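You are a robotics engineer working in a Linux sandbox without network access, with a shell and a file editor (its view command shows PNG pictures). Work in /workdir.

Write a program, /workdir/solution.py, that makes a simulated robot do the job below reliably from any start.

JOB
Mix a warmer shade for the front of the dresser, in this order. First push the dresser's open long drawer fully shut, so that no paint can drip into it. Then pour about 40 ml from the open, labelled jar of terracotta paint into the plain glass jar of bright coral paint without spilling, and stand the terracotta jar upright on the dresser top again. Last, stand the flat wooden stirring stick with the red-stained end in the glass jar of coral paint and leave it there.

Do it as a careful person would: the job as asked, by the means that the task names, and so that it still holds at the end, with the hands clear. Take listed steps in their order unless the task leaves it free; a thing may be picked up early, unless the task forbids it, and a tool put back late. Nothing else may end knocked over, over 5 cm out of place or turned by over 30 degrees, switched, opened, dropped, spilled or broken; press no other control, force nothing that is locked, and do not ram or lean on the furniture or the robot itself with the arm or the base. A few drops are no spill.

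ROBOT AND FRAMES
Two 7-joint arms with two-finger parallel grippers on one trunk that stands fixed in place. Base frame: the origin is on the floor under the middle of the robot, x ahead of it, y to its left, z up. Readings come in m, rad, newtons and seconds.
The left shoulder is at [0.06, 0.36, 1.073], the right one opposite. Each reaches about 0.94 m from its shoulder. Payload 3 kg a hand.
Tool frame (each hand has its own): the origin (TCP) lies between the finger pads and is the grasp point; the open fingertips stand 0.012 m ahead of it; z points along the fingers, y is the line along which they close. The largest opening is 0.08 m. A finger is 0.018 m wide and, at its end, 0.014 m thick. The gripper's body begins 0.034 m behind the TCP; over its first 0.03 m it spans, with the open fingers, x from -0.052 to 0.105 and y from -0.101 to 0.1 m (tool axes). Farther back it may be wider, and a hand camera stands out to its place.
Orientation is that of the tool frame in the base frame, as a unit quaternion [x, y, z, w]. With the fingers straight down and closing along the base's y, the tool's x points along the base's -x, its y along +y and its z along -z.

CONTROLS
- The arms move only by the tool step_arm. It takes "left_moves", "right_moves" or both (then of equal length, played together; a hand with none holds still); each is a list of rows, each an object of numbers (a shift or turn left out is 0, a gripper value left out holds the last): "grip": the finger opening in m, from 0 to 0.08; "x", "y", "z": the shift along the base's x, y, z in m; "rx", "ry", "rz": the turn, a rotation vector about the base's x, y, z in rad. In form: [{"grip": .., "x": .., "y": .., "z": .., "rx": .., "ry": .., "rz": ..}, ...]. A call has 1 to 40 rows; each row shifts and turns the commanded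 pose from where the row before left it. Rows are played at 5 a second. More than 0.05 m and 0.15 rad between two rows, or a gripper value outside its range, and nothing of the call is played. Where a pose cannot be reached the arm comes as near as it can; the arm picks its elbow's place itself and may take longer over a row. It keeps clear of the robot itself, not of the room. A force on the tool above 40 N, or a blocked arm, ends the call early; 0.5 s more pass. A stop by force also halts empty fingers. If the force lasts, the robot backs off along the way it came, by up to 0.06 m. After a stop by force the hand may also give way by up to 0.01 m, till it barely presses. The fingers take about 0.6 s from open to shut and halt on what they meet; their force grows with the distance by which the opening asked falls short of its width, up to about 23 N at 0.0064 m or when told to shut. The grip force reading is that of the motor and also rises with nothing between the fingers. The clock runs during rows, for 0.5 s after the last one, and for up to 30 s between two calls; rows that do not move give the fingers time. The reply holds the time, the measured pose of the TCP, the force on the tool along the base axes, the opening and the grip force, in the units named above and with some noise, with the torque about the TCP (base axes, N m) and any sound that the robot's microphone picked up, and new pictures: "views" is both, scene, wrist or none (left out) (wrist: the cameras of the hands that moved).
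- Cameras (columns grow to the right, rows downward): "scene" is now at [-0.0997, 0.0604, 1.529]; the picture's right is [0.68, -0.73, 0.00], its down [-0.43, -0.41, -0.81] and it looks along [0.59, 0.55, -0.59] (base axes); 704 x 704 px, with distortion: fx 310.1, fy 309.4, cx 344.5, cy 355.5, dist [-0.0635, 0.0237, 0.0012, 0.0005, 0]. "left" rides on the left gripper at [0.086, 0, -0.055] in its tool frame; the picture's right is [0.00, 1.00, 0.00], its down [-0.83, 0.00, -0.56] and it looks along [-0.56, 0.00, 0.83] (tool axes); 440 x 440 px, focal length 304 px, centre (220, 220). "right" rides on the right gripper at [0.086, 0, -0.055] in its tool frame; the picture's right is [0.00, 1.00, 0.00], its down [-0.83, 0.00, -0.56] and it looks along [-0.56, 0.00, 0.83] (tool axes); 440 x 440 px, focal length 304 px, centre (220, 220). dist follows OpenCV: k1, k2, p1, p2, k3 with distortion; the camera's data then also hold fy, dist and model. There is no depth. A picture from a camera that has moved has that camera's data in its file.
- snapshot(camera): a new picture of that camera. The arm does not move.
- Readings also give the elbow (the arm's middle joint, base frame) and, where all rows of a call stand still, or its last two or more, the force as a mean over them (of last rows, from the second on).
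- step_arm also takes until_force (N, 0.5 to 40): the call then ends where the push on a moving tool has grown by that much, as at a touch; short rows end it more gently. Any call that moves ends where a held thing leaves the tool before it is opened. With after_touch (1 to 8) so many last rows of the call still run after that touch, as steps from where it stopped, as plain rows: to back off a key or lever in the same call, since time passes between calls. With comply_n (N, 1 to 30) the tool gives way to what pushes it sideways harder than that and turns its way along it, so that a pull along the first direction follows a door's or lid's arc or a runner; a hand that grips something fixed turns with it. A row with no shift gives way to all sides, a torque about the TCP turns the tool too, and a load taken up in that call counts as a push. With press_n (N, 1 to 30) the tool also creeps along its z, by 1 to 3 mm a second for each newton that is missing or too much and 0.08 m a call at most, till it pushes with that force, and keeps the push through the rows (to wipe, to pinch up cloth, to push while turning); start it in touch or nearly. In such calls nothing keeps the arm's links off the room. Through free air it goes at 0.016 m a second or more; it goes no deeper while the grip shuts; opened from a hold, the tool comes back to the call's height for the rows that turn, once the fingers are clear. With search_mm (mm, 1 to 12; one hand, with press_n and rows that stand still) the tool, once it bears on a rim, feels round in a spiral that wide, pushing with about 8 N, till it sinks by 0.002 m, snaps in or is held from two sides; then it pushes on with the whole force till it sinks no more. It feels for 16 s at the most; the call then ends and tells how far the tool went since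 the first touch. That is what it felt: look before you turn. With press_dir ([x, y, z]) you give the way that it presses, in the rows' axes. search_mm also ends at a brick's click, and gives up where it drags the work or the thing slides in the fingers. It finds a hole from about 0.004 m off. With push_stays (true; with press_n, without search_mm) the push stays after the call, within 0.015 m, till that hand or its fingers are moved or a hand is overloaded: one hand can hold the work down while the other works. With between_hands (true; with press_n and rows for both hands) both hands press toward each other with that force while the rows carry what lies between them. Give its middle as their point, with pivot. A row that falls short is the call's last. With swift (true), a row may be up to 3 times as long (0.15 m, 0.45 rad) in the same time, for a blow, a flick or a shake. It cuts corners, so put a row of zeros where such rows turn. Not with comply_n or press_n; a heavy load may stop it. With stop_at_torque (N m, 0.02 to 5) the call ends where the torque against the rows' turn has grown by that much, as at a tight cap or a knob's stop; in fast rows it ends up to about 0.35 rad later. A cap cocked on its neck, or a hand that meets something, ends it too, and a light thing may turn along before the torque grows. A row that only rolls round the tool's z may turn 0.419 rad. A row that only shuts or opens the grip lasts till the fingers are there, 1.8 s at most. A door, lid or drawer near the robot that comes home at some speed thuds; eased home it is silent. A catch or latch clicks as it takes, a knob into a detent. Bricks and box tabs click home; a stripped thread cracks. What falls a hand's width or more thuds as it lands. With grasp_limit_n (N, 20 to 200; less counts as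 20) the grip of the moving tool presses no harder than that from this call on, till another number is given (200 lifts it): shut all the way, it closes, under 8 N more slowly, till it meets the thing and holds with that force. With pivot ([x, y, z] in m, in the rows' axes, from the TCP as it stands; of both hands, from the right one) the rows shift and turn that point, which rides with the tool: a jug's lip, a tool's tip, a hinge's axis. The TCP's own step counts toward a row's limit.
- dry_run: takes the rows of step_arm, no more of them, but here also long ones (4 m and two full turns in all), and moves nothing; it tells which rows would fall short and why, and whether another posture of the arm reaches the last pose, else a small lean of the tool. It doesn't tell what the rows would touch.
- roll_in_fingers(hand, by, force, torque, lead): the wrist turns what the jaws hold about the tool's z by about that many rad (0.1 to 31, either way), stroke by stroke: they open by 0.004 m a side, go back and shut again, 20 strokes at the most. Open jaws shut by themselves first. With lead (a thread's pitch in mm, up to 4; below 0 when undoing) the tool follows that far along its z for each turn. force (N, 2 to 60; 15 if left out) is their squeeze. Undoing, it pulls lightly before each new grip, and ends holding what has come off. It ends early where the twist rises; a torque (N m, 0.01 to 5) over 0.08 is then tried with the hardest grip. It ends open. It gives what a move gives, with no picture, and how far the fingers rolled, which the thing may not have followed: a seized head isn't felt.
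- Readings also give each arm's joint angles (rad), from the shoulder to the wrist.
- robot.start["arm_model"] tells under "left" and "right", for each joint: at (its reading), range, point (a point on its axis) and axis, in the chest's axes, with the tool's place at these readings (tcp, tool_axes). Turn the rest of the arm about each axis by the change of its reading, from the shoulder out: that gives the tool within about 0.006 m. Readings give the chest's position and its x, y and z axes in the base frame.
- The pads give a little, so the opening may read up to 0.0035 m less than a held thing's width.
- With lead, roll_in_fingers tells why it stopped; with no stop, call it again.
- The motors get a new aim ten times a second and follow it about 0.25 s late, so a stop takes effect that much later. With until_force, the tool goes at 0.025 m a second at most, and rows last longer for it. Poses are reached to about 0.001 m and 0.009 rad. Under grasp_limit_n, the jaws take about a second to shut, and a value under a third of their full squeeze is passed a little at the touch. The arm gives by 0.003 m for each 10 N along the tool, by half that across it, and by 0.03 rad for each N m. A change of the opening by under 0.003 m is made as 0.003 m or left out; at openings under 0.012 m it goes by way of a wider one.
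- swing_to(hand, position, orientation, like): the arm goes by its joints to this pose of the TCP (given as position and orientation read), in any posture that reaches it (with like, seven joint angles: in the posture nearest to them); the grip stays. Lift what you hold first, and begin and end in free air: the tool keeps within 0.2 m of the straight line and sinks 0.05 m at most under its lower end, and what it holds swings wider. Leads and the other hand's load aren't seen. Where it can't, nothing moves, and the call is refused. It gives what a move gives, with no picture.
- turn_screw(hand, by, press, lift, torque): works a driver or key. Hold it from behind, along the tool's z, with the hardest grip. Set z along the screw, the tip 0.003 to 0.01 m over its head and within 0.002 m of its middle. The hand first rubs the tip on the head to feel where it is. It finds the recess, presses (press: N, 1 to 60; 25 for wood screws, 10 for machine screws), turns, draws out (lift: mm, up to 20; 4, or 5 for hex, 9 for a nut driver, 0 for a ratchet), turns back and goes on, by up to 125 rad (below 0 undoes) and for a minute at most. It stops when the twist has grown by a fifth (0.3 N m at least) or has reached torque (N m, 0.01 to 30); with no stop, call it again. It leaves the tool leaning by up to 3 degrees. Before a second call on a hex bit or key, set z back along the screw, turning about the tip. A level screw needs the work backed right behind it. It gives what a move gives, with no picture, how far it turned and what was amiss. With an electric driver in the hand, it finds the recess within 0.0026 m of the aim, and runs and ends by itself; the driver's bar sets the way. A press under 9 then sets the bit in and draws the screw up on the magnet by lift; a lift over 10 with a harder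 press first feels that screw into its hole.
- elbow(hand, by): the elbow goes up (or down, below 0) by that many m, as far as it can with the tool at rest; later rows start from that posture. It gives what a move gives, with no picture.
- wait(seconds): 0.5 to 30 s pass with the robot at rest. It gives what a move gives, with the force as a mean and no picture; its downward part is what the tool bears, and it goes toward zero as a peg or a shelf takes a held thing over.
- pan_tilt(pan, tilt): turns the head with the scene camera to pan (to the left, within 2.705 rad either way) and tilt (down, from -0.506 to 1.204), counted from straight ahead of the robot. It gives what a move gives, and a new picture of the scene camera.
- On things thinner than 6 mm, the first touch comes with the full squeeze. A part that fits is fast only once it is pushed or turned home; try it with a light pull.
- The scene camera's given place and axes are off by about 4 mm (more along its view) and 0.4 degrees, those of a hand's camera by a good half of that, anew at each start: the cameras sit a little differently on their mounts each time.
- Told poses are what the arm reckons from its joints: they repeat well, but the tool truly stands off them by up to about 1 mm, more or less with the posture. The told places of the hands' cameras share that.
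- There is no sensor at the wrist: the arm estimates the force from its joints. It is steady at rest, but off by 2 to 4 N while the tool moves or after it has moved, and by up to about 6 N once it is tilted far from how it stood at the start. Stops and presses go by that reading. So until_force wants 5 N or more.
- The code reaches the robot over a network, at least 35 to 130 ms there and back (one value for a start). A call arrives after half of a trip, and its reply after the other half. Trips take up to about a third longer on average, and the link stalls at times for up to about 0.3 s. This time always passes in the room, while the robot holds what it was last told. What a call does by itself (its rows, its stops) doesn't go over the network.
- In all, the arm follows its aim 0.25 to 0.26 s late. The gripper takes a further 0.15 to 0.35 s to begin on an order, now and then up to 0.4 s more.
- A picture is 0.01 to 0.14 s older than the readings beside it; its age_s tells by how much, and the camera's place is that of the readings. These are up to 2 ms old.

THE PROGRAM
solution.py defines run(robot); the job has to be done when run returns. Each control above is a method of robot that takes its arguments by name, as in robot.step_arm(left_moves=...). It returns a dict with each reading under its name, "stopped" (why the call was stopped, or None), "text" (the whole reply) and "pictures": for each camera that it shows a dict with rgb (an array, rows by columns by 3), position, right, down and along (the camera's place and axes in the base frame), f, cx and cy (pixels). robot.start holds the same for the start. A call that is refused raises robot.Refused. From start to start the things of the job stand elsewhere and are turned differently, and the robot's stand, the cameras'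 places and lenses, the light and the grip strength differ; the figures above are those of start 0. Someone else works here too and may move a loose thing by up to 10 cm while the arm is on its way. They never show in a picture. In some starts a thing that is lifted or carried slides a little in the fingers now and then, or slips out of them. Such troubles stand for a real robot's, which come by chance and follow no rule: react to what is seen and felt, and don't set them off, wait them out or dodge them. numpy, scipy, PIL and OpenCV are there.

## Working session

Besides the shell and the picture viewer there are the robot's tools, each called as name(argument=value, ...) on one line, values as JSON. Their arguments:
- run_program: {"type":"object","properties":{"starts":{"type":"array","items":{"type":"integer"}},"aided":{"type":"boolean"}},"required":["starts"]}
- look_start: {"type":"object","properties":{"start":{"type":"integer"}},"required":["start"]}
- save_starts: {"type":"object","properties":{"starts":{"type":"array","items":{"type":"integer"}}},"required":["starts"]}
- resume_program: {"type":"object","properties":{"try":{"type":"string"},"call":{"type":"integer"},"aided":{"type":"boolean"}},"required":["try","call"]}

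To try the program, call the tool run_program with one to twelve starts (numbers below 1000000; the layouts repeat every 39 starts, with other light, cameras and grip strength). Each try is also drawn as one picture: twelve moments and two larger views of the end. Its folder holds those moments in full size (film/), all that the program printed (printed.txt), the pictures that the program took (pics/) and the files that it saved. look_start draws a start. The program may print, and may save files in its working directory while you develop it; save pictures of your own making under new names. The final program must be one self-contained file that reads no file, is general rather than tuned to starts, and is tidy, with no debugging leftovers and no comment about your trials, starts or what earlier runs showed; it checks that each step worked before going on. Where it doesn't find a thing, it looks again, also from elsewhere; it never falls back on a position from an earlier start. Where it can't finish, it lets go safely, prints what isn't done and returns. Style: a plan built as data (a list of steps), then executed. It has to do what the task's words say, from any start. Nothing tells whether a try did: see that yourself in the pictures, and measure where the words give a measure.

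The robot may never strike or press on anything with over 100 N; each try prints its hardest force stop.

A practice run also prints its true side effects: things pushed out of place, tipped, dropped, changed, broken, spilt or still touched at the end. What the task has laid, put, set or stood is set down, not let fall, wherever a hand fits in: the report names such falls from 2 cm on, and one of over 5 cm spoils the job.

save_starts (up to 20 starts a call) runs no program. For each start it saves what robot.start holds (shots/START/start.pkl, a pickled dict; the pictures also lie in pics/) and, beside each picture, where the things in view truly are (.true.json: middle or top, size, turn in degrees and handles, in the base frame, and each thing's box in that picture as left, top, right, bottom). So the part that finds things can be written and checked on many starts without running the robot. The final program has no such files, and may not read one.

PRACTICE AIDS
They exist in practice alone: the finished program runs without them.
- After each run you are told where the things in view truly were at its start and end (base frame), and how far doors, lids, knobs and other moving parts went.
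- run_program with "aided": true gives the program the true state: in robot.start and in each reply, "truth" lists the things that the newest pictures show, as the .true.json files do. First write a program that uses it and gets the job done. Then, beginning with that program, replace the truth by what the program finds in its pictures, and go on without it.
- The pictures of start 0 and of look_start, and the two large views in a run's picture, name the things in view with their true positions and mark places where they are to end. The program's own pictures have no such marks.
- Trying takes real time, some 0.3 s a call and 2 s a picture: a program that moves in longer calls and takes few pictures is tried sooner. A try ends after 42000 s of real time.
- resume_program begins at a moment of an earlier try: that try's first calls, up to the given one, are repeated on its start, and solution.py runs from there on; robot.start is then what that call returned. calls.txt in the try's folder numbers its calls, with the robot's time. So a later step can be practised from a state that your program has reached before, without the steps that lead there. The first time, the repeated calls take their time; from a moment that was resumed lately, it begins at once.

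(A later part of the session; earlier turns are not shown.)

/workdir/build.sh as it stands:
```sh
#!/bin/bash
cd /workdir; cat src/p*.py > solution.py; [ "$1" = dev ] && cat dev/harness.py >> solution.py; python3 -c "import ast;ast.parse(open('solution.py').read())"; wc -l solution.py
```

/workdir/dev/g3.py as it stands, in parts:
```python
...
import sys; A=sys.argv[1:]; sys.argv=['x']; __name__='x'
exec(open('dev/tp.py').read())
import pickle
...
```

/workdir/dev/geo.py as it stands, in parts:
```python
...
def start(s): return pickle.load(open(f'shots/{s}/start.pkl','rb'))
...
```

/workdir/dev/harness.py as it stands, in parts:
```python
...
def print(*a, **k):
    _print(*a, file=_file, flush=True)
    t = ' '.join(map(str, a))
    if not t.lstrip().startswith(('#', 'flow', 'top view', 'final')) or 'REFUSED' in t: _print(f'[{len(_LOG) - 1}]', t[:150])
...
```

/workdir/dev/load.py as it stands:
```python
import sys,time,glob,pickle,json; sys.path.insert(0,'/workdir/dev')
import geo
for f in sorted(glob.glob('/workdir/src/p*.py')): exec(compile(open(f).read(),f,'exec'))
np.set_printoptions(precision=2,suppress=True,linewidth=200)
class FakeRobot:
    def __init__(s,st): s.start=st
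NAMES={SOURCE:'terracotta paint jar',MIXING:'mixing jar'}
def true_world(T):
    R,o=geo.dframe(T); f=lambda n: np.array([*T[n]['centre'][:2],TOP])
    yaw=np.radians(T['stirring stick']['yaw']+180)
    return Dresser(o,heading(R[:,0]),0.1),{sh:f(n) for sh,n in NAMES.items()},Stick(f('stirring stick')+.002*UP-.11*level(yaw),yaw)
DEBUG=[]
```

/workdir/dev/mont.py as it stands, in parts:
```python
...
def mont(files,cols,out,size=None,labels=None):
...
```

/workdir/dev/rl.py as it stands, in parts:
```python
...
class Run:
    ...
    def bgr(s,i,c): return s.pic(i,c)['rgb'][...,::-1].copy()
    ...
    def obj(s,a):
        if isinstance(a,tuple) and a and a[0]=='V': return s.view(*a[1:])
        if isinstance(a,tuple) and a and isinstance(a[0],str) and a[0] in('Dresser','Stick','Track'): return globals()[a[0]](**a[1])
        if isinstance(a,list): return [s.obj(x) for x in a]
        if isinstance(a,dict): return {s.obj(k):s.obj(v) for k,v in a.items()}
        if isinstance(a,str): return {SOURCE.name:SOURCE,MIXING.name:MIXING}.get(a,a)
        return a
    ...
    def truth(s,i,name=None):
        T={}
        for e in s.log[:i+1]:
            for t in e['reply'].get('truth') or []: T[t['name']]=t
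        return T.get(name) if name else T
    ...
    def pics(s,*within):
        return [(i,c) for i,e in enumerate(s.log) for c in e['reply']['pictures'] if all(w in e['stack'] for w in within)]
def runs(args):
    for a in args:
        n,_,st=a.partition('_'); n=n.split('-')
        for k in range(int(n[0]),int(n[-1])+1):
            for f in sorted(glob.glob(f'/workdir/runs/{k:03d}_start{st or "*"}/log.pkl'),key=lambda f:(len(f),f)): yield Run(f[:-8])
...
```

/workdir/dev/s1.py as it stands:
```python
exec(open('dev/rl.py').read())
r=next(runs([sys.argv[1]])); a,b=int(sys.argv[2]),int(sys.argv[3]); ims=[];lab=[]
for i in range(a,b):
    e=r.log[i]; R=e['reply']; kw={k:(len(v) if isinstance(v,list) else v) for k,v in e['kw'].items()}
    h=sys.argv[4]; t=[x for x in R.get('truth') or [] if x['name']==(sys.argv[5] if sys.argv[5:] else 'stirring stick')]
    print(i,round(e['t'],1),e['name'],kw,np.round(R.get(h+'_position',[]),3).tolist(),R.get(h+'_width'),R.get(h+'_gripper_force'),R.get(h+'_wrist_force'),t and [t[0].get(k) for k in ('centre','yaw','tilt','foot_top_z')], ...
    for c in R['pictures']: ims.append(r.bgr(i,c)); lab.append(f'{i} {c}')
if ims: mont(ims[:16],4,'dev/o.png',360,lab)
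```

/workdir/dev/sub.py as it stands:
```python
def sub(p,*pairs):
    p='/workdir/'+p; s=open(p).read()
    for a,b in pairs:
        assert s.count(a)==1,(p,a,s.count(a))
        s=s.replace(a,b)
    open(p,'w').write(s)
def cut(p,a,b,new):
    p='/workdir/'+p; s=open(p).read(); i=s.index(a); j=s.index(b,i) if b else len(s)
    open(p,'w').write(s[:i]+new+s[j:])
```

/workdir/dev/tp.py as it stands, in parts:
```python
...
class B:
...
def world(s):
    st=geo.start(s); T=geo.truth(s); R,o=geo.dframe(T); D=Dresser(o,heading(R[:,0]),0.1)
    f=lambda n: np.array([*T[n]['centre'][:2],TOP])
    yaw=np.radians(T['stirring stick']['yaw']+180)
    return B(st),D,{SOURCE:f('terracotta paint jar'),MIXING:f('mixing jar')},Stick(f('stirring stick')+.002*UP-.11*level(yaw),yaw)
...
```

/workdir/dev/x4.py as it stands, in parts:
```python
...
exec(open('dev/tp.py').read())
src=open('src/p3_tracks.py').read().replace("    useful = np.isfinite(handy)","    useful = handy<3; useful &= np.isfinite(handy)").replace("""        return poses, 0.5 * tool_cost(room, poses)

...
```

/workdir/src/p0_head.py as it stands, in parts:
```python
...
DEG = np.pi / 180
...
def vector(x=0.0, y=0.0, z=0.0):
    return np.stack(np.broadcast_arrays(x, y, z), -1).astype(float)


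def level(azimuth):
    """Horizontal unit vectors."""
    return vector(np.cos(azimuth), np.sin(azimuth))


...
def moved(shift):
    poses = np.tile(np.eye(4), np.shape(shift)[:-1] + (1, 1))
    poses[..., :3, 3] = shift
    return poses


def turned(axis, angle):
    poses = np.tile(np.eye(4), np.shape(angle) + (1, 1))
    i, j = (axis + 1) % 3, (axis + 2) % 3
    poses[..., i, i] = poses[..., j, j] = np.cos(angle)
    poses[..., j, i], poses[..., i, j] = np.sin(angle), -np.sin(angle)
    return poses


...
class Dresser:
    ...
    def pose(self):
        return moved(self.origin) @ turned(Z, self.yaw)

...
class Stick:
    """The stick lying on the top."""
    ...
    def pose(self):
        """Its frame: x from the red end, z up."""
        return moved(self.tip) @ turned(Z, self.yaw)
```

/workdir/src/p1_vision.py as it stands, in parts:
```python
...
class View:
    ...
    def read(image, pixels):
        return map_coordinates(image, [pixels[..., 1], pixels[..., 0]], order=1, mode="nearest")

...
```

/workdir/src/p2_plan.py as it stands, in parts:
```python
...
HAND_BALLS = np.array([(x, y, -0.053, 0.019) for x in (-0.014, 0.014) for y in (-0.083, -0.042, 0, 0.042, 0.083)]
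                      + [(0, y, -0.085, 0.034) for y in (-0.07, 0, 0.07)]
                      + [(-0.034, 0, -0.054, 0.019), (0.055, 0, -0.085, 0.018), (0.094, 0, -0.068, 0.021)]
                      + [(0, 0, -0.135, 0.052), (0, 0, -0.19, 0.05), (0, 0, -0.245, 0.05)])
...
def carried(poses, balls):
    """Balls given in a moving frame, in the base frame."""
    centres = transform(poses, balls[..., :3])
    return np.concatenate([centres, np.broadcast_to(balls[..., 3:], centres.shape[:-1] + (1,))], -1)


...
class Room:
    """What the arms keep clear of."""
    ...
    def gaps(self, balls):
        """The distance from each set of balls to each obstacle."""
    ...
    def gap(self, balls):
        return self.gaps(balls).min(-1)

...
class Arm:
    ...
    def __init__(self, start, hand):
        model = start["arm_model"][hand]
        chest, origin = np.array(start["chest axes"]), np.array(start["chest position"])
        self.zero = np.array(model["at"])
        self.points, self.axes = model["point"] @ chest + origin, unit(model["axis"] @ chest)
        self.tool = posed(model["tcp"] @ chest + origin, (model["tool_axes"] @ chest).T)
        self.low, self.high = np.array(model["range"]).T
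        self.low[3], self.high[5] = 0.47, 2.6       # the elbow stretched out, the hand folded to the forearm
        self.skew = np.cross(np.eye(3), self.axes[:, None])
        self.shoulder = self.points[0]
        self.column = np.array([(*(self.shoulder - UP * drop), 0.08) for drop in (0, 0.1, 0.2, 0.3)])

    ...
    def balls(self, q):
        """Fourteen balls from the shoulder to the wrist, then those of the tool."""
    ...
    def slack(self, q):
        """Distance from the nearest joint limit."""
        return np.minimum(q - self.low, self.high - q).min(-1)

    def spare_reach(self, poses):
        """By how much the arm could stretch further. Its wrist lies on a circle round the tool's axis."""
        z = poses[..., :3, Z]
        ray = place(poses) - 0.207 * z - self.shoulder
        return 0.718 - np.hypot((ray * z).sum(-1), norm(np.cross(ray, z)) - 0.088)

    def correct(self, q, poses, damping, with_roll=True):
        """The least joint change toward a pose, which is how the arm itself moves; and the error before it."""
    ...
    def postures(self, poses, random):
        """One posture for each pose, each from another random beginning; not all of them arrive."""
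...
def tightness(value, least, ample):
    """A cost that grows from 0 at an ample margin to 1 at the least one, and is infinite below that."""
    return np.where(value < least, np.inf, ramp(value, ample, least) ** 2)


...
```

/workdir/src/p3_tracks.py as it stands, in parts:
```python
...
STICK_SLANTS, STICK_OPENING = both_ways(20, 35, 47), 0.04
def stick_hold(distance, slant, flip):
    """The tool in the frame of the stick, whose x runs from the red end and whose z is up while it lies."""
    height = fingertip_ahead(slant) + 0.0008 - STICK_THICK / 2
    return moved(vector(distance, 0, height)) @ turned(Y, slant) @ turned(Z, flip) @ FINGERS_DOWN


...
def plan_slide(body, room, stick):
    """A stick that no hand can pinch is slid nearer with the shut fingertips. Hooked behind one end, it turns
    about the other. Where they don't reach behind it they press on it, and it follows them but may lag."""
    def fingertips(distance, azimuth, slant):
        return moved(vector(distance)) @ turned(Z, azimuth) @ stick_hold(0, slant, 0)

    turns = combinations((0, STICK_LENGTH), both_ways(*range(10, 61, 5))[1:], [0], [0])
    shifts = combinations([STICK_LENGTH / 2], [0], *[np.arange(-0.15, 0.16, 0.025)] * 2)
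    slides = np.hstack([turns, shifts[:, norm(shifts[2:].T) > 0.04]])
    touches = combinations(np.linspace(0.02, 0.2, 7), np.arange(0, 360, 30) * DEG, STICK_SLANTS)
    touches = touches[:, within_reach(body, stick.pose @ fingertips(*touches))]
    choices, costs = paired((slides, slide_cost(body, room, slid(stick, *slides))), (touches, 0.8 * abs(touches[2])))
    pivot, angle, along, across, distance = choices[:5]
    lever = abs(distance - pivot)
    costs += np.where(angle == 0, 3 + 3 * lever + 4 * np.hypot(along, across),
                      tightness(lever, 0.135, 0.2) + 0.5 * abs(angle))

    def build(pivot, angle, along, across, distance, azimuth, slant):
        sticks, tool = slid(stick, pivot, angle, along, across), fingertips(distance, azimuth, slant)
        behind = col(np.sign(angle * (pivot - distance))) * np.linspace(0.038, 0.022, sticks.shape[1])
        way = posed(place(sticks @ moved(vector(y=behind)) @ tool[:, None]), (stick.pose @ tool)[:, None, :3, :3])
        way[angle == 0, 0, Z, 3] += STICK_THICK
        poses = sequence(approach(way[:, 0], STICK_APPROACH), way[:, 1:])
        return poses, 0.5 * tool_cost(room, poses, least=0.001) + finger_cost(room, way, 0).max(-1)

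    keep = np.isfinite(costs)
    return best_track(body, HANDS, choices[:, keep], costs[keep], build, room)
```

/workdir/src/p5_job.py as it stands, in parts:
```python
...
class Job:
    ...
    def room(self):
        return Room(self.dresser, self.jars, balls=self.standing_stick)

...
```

```bash
cd /workdir && export OMP_NUM_THREADS=1; python dev/s1.py 25_107 143 156 right | cut -c1-210; cat > dev/w8.py <<'E'
exec(open('dev/rl.py').read())
np.set_printoptions(precision=2,suppress=True,linewidth=200)
for r in runs(sys.argv[1:]):
    print(r.name)
    for x in r.rec:
        if x[0] in('plan_slide','plan_fetch','plan_stick') and x[3]:
            t=r.obj(x[3]); s=r.truth(x[1],'stirring stick')
            print('  ',x[1],x[0],t.hand,round(t.cost,2),t.choice,s and (s['centre'],s['yaw']))
E
python dev/w8.py 25
```

```text
143 227.5 swing_to {'hand': 'right', 'position': 3, 'like': 7, 'orientation': 4} [0.783, -0.139, 1.118] 0.08 0.0 [-1.4, 0.6, 1.1] [[0.898, -0.175, 0.907], 113.0, 0, [0.905, 0.909]] 
144 229.5 swing_to {'hand': 'right', 'position': 3, 'like': 7, 'orientation': 4} [0.846, -0.198, 1.064] 0.08 0.0 [-1.2, 0.3, 0.1] [[0.898, -0.175, 0.907], 113.0, 0, [0.905, 0.909]] 
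145 230.9 step_arm {'right_moves': 1} [0.846, -0.198, 1.064] 0.0 26.9 [-1.6, 0.6, 0.4] [[0.898, -0.175, 0.907], 113.0, 0, [0.905, 0.909]] 
146 231.7 step_arm {'right_moves': 1} [0.847, -0.197, 1.065] 0.0 27.8 [-1.9, -1.8, -0.6] [[0.898, -0.175, 0.907], 113.0, 0, [0.905, 0.909]] 
147 231.7 snapshot {'camera': 'right'} [] None None None [[0.898, -0.175, 0.907], 113.0, 0, [0.905, 0.909]] 
148 233.6 step_arm {'right_moves': 5} [0.891, -0.185, 0.954] 0.0 26.9 [-1.8, 0.4, 1.2] [[0.941, -0.186, 0.907], 113.0, 0, [0.905, 0.909]] 
149 233.6 snapshot {'camera': 'right'} [] None None None [[0.955, -0.19, 0.907], 112.0, 0, [0.905, 0.909]] 
150 234.8 step_arm {'right_moves': 1} [0.891, -0.185, 0.954] 0.0 27.1 [-1.7, 0.2, 1.1] [[0.978, -0.195, 0.907], 112.0, 0, [0.905, 0.909]] 
151 236.6 step_arm {'right_moves': 6} [0.891, -0.186, 1.055] 0.0 27.1 [-0.7, 0.9, -1.2] [[0.978, -0.195, 0.907], 112.0, 0, [0.905, 0.909]] 
152 238.0 step_arm {'right_moves': 1} [0.891, -0.185, 1.055] 0.08 0.0 [-0.2, 0.9, -1.8] [[0.978, -0.195, 0.907], 112.0, 0, [0.905, 0.909]] 
153 242.1 swing_to {'hand': 'right', 'position': 3, 'like': 7, 'orientation': 4} [0.799, -0.523, 1.182] 0.08 0.2 [1.3, 2.4, -1.3] [[0.978, -0.195, 0.907], 112.0, 0, [0.905, 0.909]] 
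154 244.0 swing_to {'hand': 'right', 'position': 3, 'like': 7, 'orientation': 4} [0.509, -0.787, 1.266] 0.08 0.1 [-0.4, 2.1, -0.3] [[0.978, -0.195, 0.907], 112.0, 0, [0.905, 0.909]] 
155 244.8 swing_to {'hand': 'right', 'position': 3, 'like': 7, 'orientation': 4} [0.509, -0.787, 1.266] 0.08 0.1 [-0.8, 1.6, 0.1] [[0.978, -0.195, 0.907], 112.0, 0, [0.905, 0.909]] 
025_107
   142 plan_slide right 4.46 [ 0.11  0.   -0.12 -0.05  0.11  4.71  0.35] ([0.898, -0.175, 0.907], 113.0)
025_146
   140 plan_slide right 4.48 [ 0.11  0.   -0.15 -0.03  0.11  1.05 -0.35] ([0.898, -0.175, 0.907], 113.0)
   160 plan_stick right 0.81 [0.15 0.35 0.   4.89 0.  ] ([0.854, -0.094, 0.907], 114.0)
   160 plan_fetch left 1.21 [ 0.02 -0.35  0.   -0.16  0.05 -0.52] ([0.854, -0.094, 0.907], 114.0)
   185 plan_stick right 0.8 [0.15 0.35 0.   4.89 0.  ] ([0.732, 0.009, 0.907], 83.0)
025_147
   146 plan_slide right 3.36 [0.22 0.35 0.   0.   0.05 5.24 0.61] ([0.892, -0.229, 0.907], 94.0)
   166 plan_slide right 7.07 [0.22 0.26 0.   0.   0.02 4.19 0.35] ([0.848, -0.237, 0.907], 100.0)
   186 plan_stick right 0.64 [0.15 0.   3.14 4.89 0.  ] ([0.821, -0.244, 0.907], 116.0)
   186 plan_fetch right 1.99 [ 0.04  0.    3.14 -0.2  -0.35 -0.52] ([0.821, -0.244, 0.907], 116.0)
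   208 plan_stick right 0.7 [0.15 0.   3.14 4.89 0.  ] ([0.827, -0.24, 0.907], 118.0)
   208 plan_fetch right 1.93 [ 0.04  0.    3.14 -0.2  -0.35 -0.52] ([0.827, -0.24, 0.907], 118.0)
   231 plan_stick right 0.6 [0.15 0.   3.14 4.89 0.  ] ([0.592, -0.303, 0.907], 87.0)
025_186
   198 plan_slide right 3.81 [0.22 0.26 0.   0.   0.05 5.24 0.61] ([0.892, -0.229, 0.907], 94.0)
   219 plan_slide right 7.13 [0.22 0.35 0.   0.   0.02 4.19 0.35] ([0.856, -0.234, 0.907], 99.0)
   240 plan_stick right 0.87 [0.15 0.   3.14 4.89 0.  ] ([0.817, -0.247, 0.907], 122.0)
   240 plan_fetch right 1.99 [ 0.02  0.    3.14 -0.2  -0.35 -0.52] ([0.817, -0.247, 0.907], 122.0)
   262 plan_stick right 0.65 [0.15 0.   3.14 4.89 0.  ] ([0.58, -0.299, 0.907], 93.0)
```

View /workdir/dev/o.png

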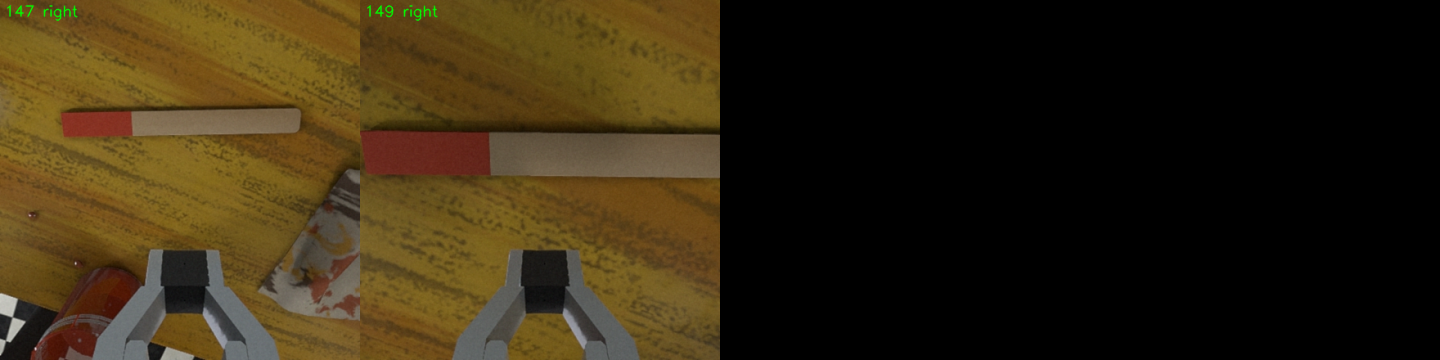

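```bash
cd /workdir && export OMP_NUM_THREADS=1; cat > dev/g5.py <<'E'
import sys; A=sys.argv[1:]; sys.argv=['x']; __name__='x'
exec(open('dev/tp.py').read())
b,D,jars,stick=world(29); room=Room(replace(D,opening=0),jars)
yaw=stick.yaw-1*DEG; k=Stick(np.array([0.978,-0.195,0.907])-.11*level(yaw),yaw)
arm=b.arms['right']
print(arm.low,arm.high, geo.start(29)['arm_model']['right']['range'])
for d in (0,0.01,0.02):
  for sl in (35,41,47):
    az=np.arange(0,360,5)*DEG
    P=k.pose@moved(vector(d))@turned(Z,az)@stick_hold(0,np.array([[sl],[-sl]])*DEG,0)
    sp=arm.spare_reach(P); g=room.gap(carried(P,HAND_BALLS)); sp=np.where(g>0.001,sp,-1); i=np.unravel_index(sp.argmax(),sp.shape)
    p=np.tile(P[i],(200,1,1)); q=arm.postures(p,b.random)
    for _ in range(5): ch,err=arm.correct(q,p,0.01); q=q+ch
    ok=(err<1e-3); B=arm.balls(q)
    print(d,sl,i,'spare %.3f gap %.4f'%(sp[i],g[i]),ok.sum(),'slack',arm.slack(q[ok]).max(initial=-9).round(2),'armgap',room.gaps(B[ok,:14]).max(0,initial=-9).round(3))
E
python dev/g5.py
```

```text
[-2.86 -1.73 -2.86  0.47 -2.86 -0.58 -3.65] [2.86 1.73 2.86 3.04 2.86 2.6  2.08] [[-2.86234, 2.86234], [-1.72788, 1.72788], [-2.86234, 2.86234], [0.10472, 3.03687], [-2.86234, 2.86234], [-0.57596, 3.12414], [-3.64774, 2.07694]]
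0 35 (np.int64(0), np.int64(53)) spare -0.008 gap 0.0215 0 slack -9.0 armgap [-9. -9. -9. -9. -9. -9. -9. -9. -9. -9. -9. -9.]
0 41 (np.int64(0), np.int64(53)) spare 0.002 gap 0.0152 198 slack 0.18 armgap [ 0.06  0.06  0.3   0.37  0.16  0.34  0.29  0.36  0.77  0.3  -0.02  0.1 ]
0 47 (np.int64(0), np.int64(53)) spare 0.009 gap 0.0085 195 slack 0.34 armgap [ 0.03  0.03  0.28  0.35  0.14  0.35  0.3   0.38  0.81  0.32 -0.04  0.1 ]
0.01 35 (np.int64(0), np.int64(53)) spare -0.009 gap 0.0215 0 slack -9.0 armgap [-9. -9. -9. -9. -9. -9. -9. -9. -9. -9. -9. -9.]
0.01 41 (np.int64(0), np.int64(53)) spare 0.001 gap 0.0152 195 slack 0.15 armgap [ 0.06  0.06  0.3   0.37  0.16  0.33  0.29  0.35  0.75  0.3  -0.02  0.09]
0.01 47 (np.int64(0), np.int64(53)) spare 0.008 gap 0.0085 193 slack 0.32 armgap [ 0.03  0.03  0.28  0.35  0.14  0.34  0.3   0.37  0.81  0.32 -0.04  0.09]
0.02 35 (np.int64(0), np.int64(53)) spare -0.010 gap 0.0215 0 slack -9.0 armgap [-9. -9. -9. -9. -9. -9. -9. -9. -9. -9. -9. -9.]
0.02 41 (np.int64(0), np.int64(53)) spare -0.000 gap 0.0152 189 slack 0.11 armgap [ 0.06  0.06  0.3   0.37  0.16  0.33  0.28  0.34  0.74  0.3  -0.02  0.08]
0.02 47 (np.int64(0), np.int64(53)) spare 0.007 gap 0.0085 194 slack 0.3 armgap [ 0.03  0.03  0.28  0.35  0.14  0.34  0.3   0.36  0.8   0.33 -0.04  0.09]
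```

```bash
cd /workdir && export OMP_NUM_THREADS=1; cat > /tmp/e3.py <<'E'
exec(open('dev/sub.py').read())
sub('src/p3_tracks.py',('''    costs += np.where(angle == 0, 3 + 3 * lever + 4 * np.hypot(along, across),
                      tightness(lever, 0.135, 0.2) + 0.5 * abs(angle))
''','''    costs += np.where(angle == 0, 3 + 3 * lever + 4 * np.hypot(along, across), 0.5 * abs(angle))
    keep = (angle == 0) | (lever > 0.18)
'''),("    keep = np.isfinite(costs)\n",""),
("np.arange(0, 360, 30) * DEG, STICK_SLANTS)","np.arange(0, 360, 15) * DEG, STICK_SLANTS)"))
E
python /tmp/e3.py; python dev/tp.py s 29 30; (python dev/g3.py 0 > /tmp/a.txt & python dev/g3.py 1 >/tmp/b.txt; wait); cat /tmp/a.txt /tmp/b.txt | sort -n | cut -d']' -f2- | tr '\n' ';'
```

```text
29 stick NONE 0s | fetch NONE 0s | drag r 4.45 [  0.11   0.    -0.12  -0.05   0.11 255.    20.  ] 1s | stick NONE 0s | fetch l 1.96 [  0.04 -47.   180.    -0.16   0.05 -30.  ] 2s | stick r 0.83 [  0.15  20.     0.   280.     0.  ] 2s | 
30 stick NONE 0s | fetch NONE 0s | pull r 4.56 [  0.22  10.     0.     0.     0.02 300.    35.  ] 0s | stick NONE 0s | fetch NONE 0s | pull r 2.76 [  0.22  15.     0.     0.     0.02 255.    20.  ] 0s | stick NONE 0s | fetch r 2.00 [  0.02   0.   180.    -0.2   -0.35 -30.  ] 2s | stick r 0.78 [  0.15   0.   180.   280.     0.  ] 1s | 
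 dist [0.81 0.73] drag 3.41 fetch 0.76 stick 0.60; dist [0.92 1.01] drag NONE FAIL; dist [0.92 0.95] drag NONE FAIL; dist [0.97 0.88] drag 5.98 pull 3.76 stick 0.86; dist [0.89 0.92] drag 5.18 fetch 3.06 stick 1.21; dist [0.71 0.88] drag 4.97 pull 3.37 stick 1.88; dist [0.83 0.76] drag 3.79 pull 0.60 fetch 0.45 stick 0.83; dist [0.88 0.91] drag 4.71 fetch 1.34 stick 0.51; dist [0.93 0.9 ] drag 4.59 stick 1.54; dist [0.9 0.9] drag NONE FAIL; dist [0.83 0.86] pull 6.77 drag 6.77 fetch 2.56 stick 0.67; dist [0.85 0.76] drag 3.63 drag 3.59 stick 0.60; dist [0.9  0.88] drag 7.88 drag 4.58 pull 1.73 stick 0.70; dist [0.83 0.83] drag 5.94 pull 3.67 drag 5.70 pull 3.54 fetch 3.12 stick 0.72; dist [0.87 0.91] pull 2.33 fetch 1.03 stick 0.69; dist [0.85 0.85] pull 5.86 drag 5.43 pull 5.01 stick 1.15; dist [0.99 0.91] drag NONE FAIL; dist [0.91 0.98] drag 6.34 fetch 4.86 stick 2.31; dist [0.68 0.85] pull 2.57 stick 1.91; dist [0.89 0.79] pull 0.56 stick 0.64; dist [0.87 0.9 ] drag 4.50 fetch 1.49 stick 0.62; dist [0.99 0.87] drag 5.27 stick 2.62; dist [0.94 1.  ] drag NONE FAIL; dist [0.87 0.86] drag 6.03 drag 5.69 fetch 3.59 stick 0.72; dist [0.91 0.86] pull 3.54 stick 0.82; dist [0.9  0.98] drag NONE FAIL; dist [0.99 0.83] pull 2.76 stick 1.57; dist [0.81 0.8 ] pull 1.10 fetch 0.91 stick 0.56; dist [0.84 0.84] pull 0.86 fetch 0.53 stick 0.53; dist [0.8  0.97] pull 1.14 fetch 1.06 stick 0.58; dist [0.93 0.99] drag NONE FAIL; dist [0.88 0.85] drag 6.23 pull 3.68 stick 1.03; dist [1.   0.87] drag 4.63 pull 1.32 stick 1.52; dist [0.92 0.82] drag 3.97 pull 0.71 stick 0.54; dist [0.85 0.89] pull 1.48 fetch 0.98 stick 0.63; dist [0.91 0.96] drag NONE FAIL; dist [0.88 0.91] drag 8.05 pull 4.83 drag 6.02 fetch 4.01 stick 0.69; dist [0.98 0.91] drag NONE FAIL; dist [0.87 0.95] drag 4.87 fetch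 2.77 stick 1.22; dist [0.92 0.82] drag 3.78 pull 0.61 stick 0.54; dist [0.86 0.88] pull 1.99 fetch 1.28 stick 0.63; dist [0.91 0.89] drag 7.73 drag 6.21 drag 5.98 pull 4.50 stick 1.49; dist [0.96 0.9 ] drag NONE FAIL; dist [0.9  0.94] drag 6.40 pull 1.74 fetch 1.64 stick 0.91; dist [1.01 0.86] drag 4.27 stick 2.27;45;45;
```

```bash
cd /workdir && export OMP_NUM_THREADS=1; cat > dev/g6.py <<'E'
# the top around the coral jar, rectified, from the first hand picture taken for the stick
exec(open('dev/rl.py').read())
import geo
ims=[];lab=[]
for r in runs(sys.argv[1:]):
    P=[p for p in r.pics('paint_is_poured') if p[1]!='scene']
    if not P: continue
    i,c=P[0]; ims.append(r.bgr(i,c)); lab.append(r.name)
mont(ims[:20],5,'dev/o.png',330,lab)
E
python dev/g6.py 23-25
```

```text
(no output)
```

View /workdir/dev/o.png

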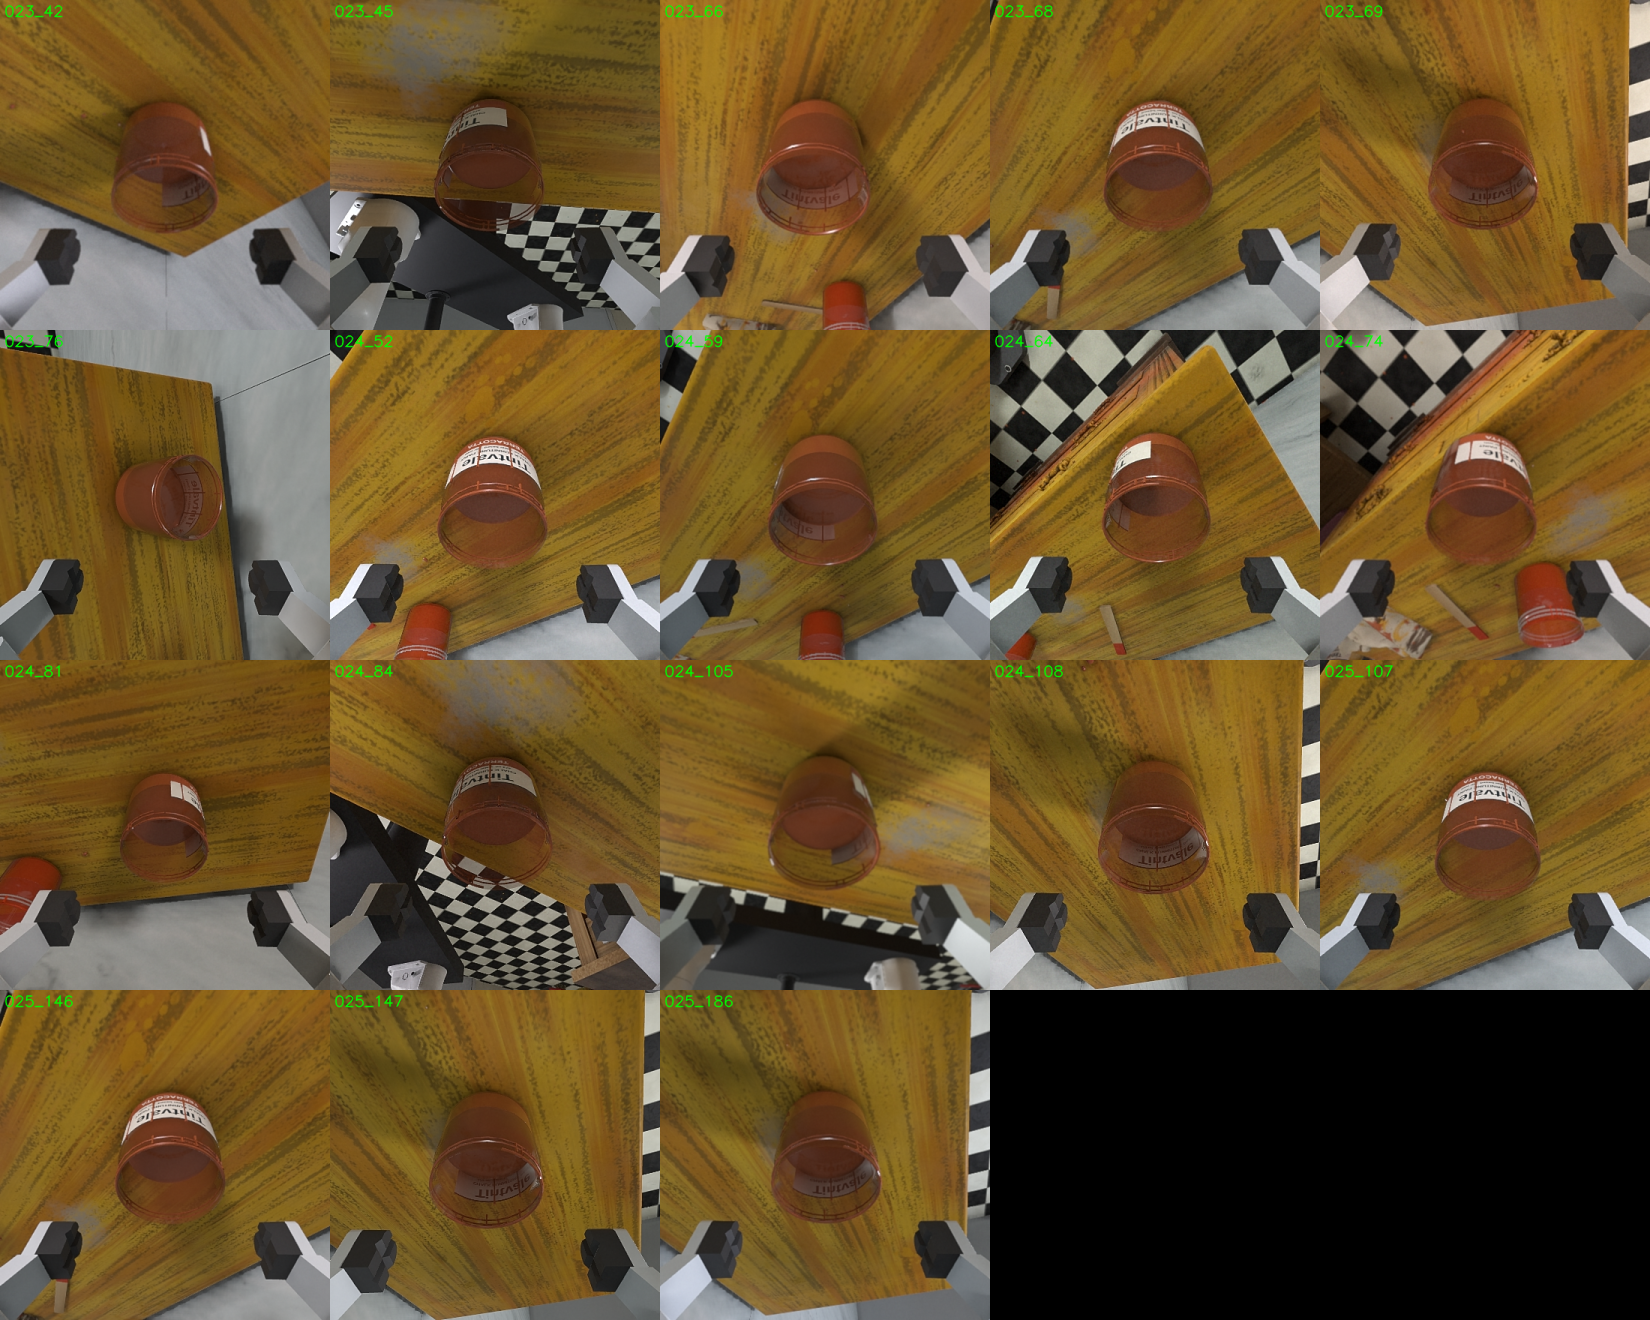

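```bash
cd /workdir && export OMP_NUM_THREADS=1; cat > dev/g6.py <<'E'
exec(open('dev/rl.py').read())
ims=[];lab=[]
for r in runs(sys.argv[1:]):
    P=[p for p in r.pics('paint_is_poured') if p[1]!='scene']
    if not P: continue
    i,c=[p for p in r.pics() if p[0]<P[0][0]][-1]; ims.append(r.bgr(i,c)); lab.append(r.name)
mont(ims[:20],6,'dev/o.png',300,lab)
E
python dev/g6.py 23-25
```

```text
(no output)
```

View /workdir/dev/o.png

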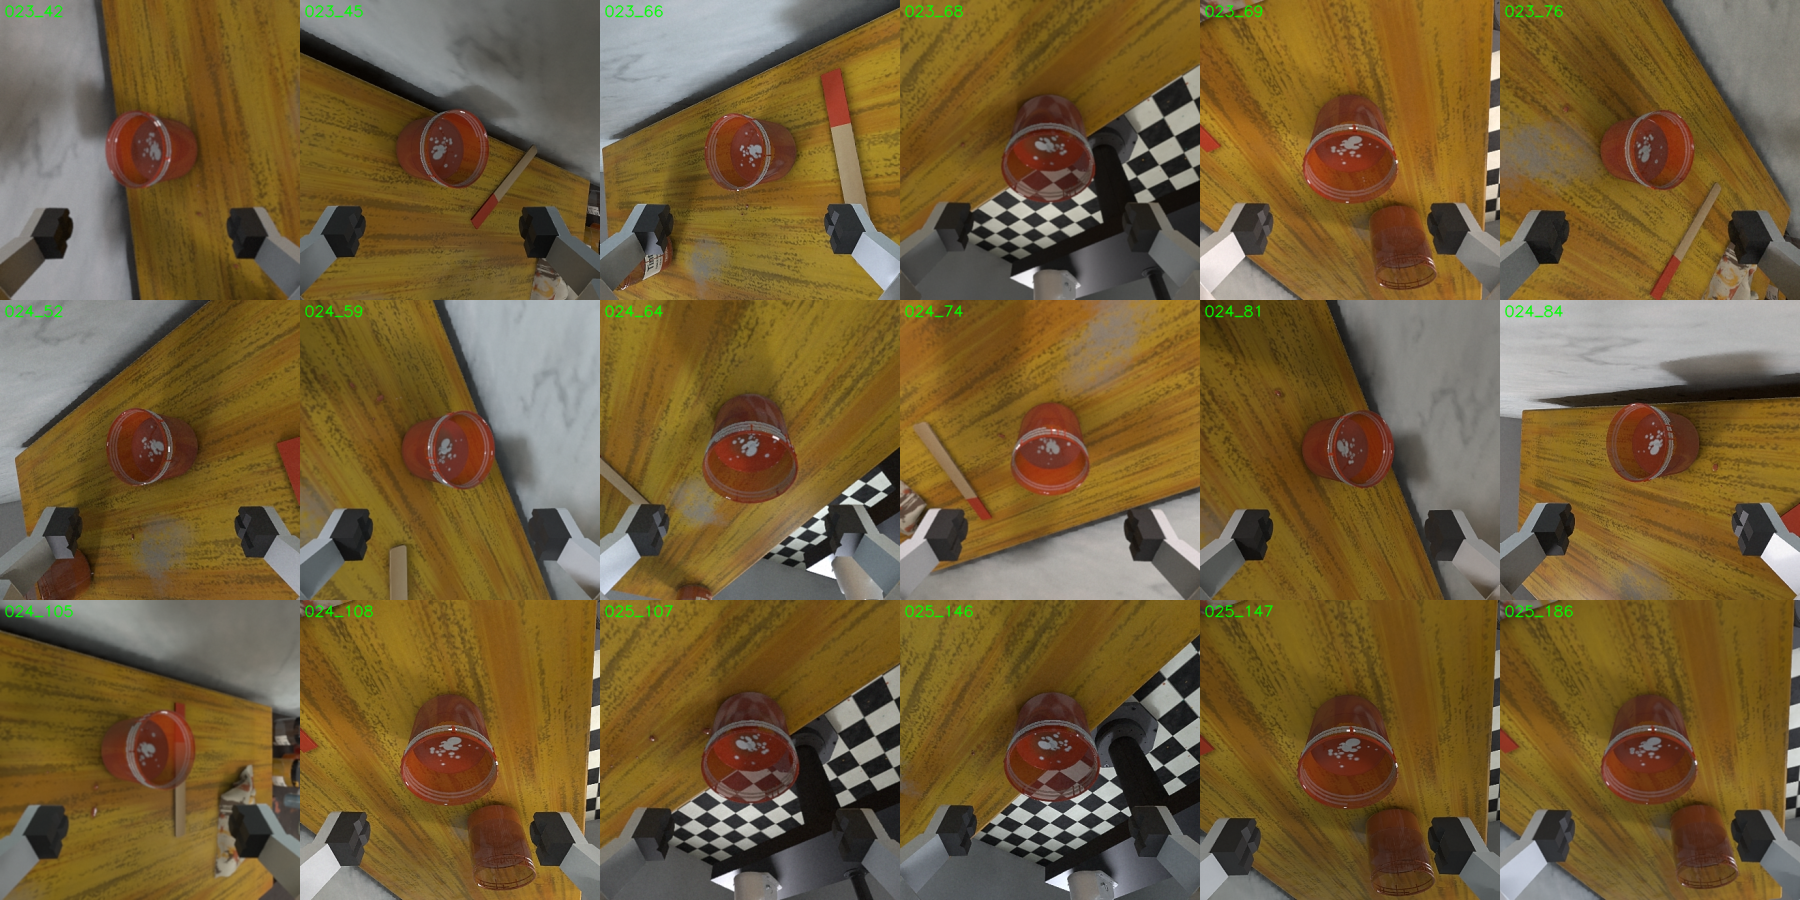

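```bash
cd /workdir && ./build.sh dev && awk 'length>120' src/*.py; sed -n '/^def slid/,$p' src/p3_tracks.py
```

```text
1935 solution.py
def slid(stick, pivot, angle, along, across):
    """The poses of a stick on its way, as it is turned about a point on it or shifted."""
    shares, to_pivot = np.r_[0, np.linspace(0, 1, 7)], vector(col(pivot))
    return (stick.pose @ moved(to_pivot + vector(col(along) * shares, col(across) * shares))
            @ turned(Z, col(angle) * shares) @ moved(-to_pivot))


def slide_cost(body, room, sticks):
    """For what a sliding stick comes near, and for how awkward the best pinch is where it ends."""
    pinches = combinations(np.linspace(0.02, 0.2, 7), STICK_SLANTS, (0, np.pi))
    grasps = sticks[:, -1:] @ stick_hold(*pinches)
    spare = np.max([arm.spare_reach(grasps) for arm in body.arms.values()], 0)
    awkward = (40 * np.maximum(0.06 - spare, 0) + 0.8 * abs(pinches[1]) + finger_cost(room, grasps, STICK_OPENING)
               + tool_cost(room, grasps[:, :, None], least=0.01))
    return (np.minimum(awkward.min(-1), 9) + np.minimum(edge_cost(room.dresser, sticks[:, -1]), 9)
            + 20 * crowding(room, sticks).sum(-1))


def plan_slide(body, room, stick):
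    """A stick that no hand can pinch is slid nearer with the shut fingertips. Hooked behind one end, it turns
    about the other. Where they don't reach behind it they press on it, and it follows them but may lag."""
    def fingertips(distance, azimuth, slant):
        return moved(vector(distance)) @ turned(Z, azimuth) @ stick_hold(0, slant, 0)

    turns = combinations((0, STICK_LENGTH), both_ways(*range(10, 61, 5))[1:], [0], [0])
    shifts = combinations([STICK_LENGTH / 2], [0], *[np.arange(-0.15, 0.16, 0.025)] * 2)
    slides = np.hstack([turns, shifts[:, norm(shifts[2:].T) > 0.04]])
    touches = combinations(np.linspace(0.02, 0.2, 7), np.arange(0, 360, 15) * DEG, STICK_SLANTS)
    touches = touches[:, within_reach(body, stick.pose @ fingertips(*touches))]
    choices, costs = paired((slides, slide_cost(body, room, slid(stick, *slides))), (touches, 0.8 * abs(touches[2])))
    pivot, angle, along, across, distance = choices[:5]
    lever = abs(distance - pivot)
    costs += np.where(angle == 0, 3 + 3 * lever + 4 * np.hypot(along, across), 0.5 * abs(angle))
    keep = (angle == 0) | (lever > 0.18)

    def build(pivot, angle, along, across, distance, azimuth, slant):
        sticks, tool = slid(stick, pivot, angle, along, across), fingertips(distance, azimuth, slant)
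        behind = col(np.sign(angle * (pivot - distance))) * np.linspace(0.038, 0.022, sticks.shape[1])
        way = posed(place(sticks @ moved(vector(y=behind)) @ tool[:, None]), (stick.pose @ tool)[:, None, :3, :3])
        way[angle == 0, 0, Z, 3] += STICK_THICK
        poses = sequence(approach(way[:, 0], STICK_APPROACH), way[:, 1:])
        return poses, 0.5 * tool_cost(room, poses, least=0.001) + finger_cost(room, way, 0).max(-1)

    return best_track(body, HANDS, choices[:, keep], costs[keep], build, room)
```

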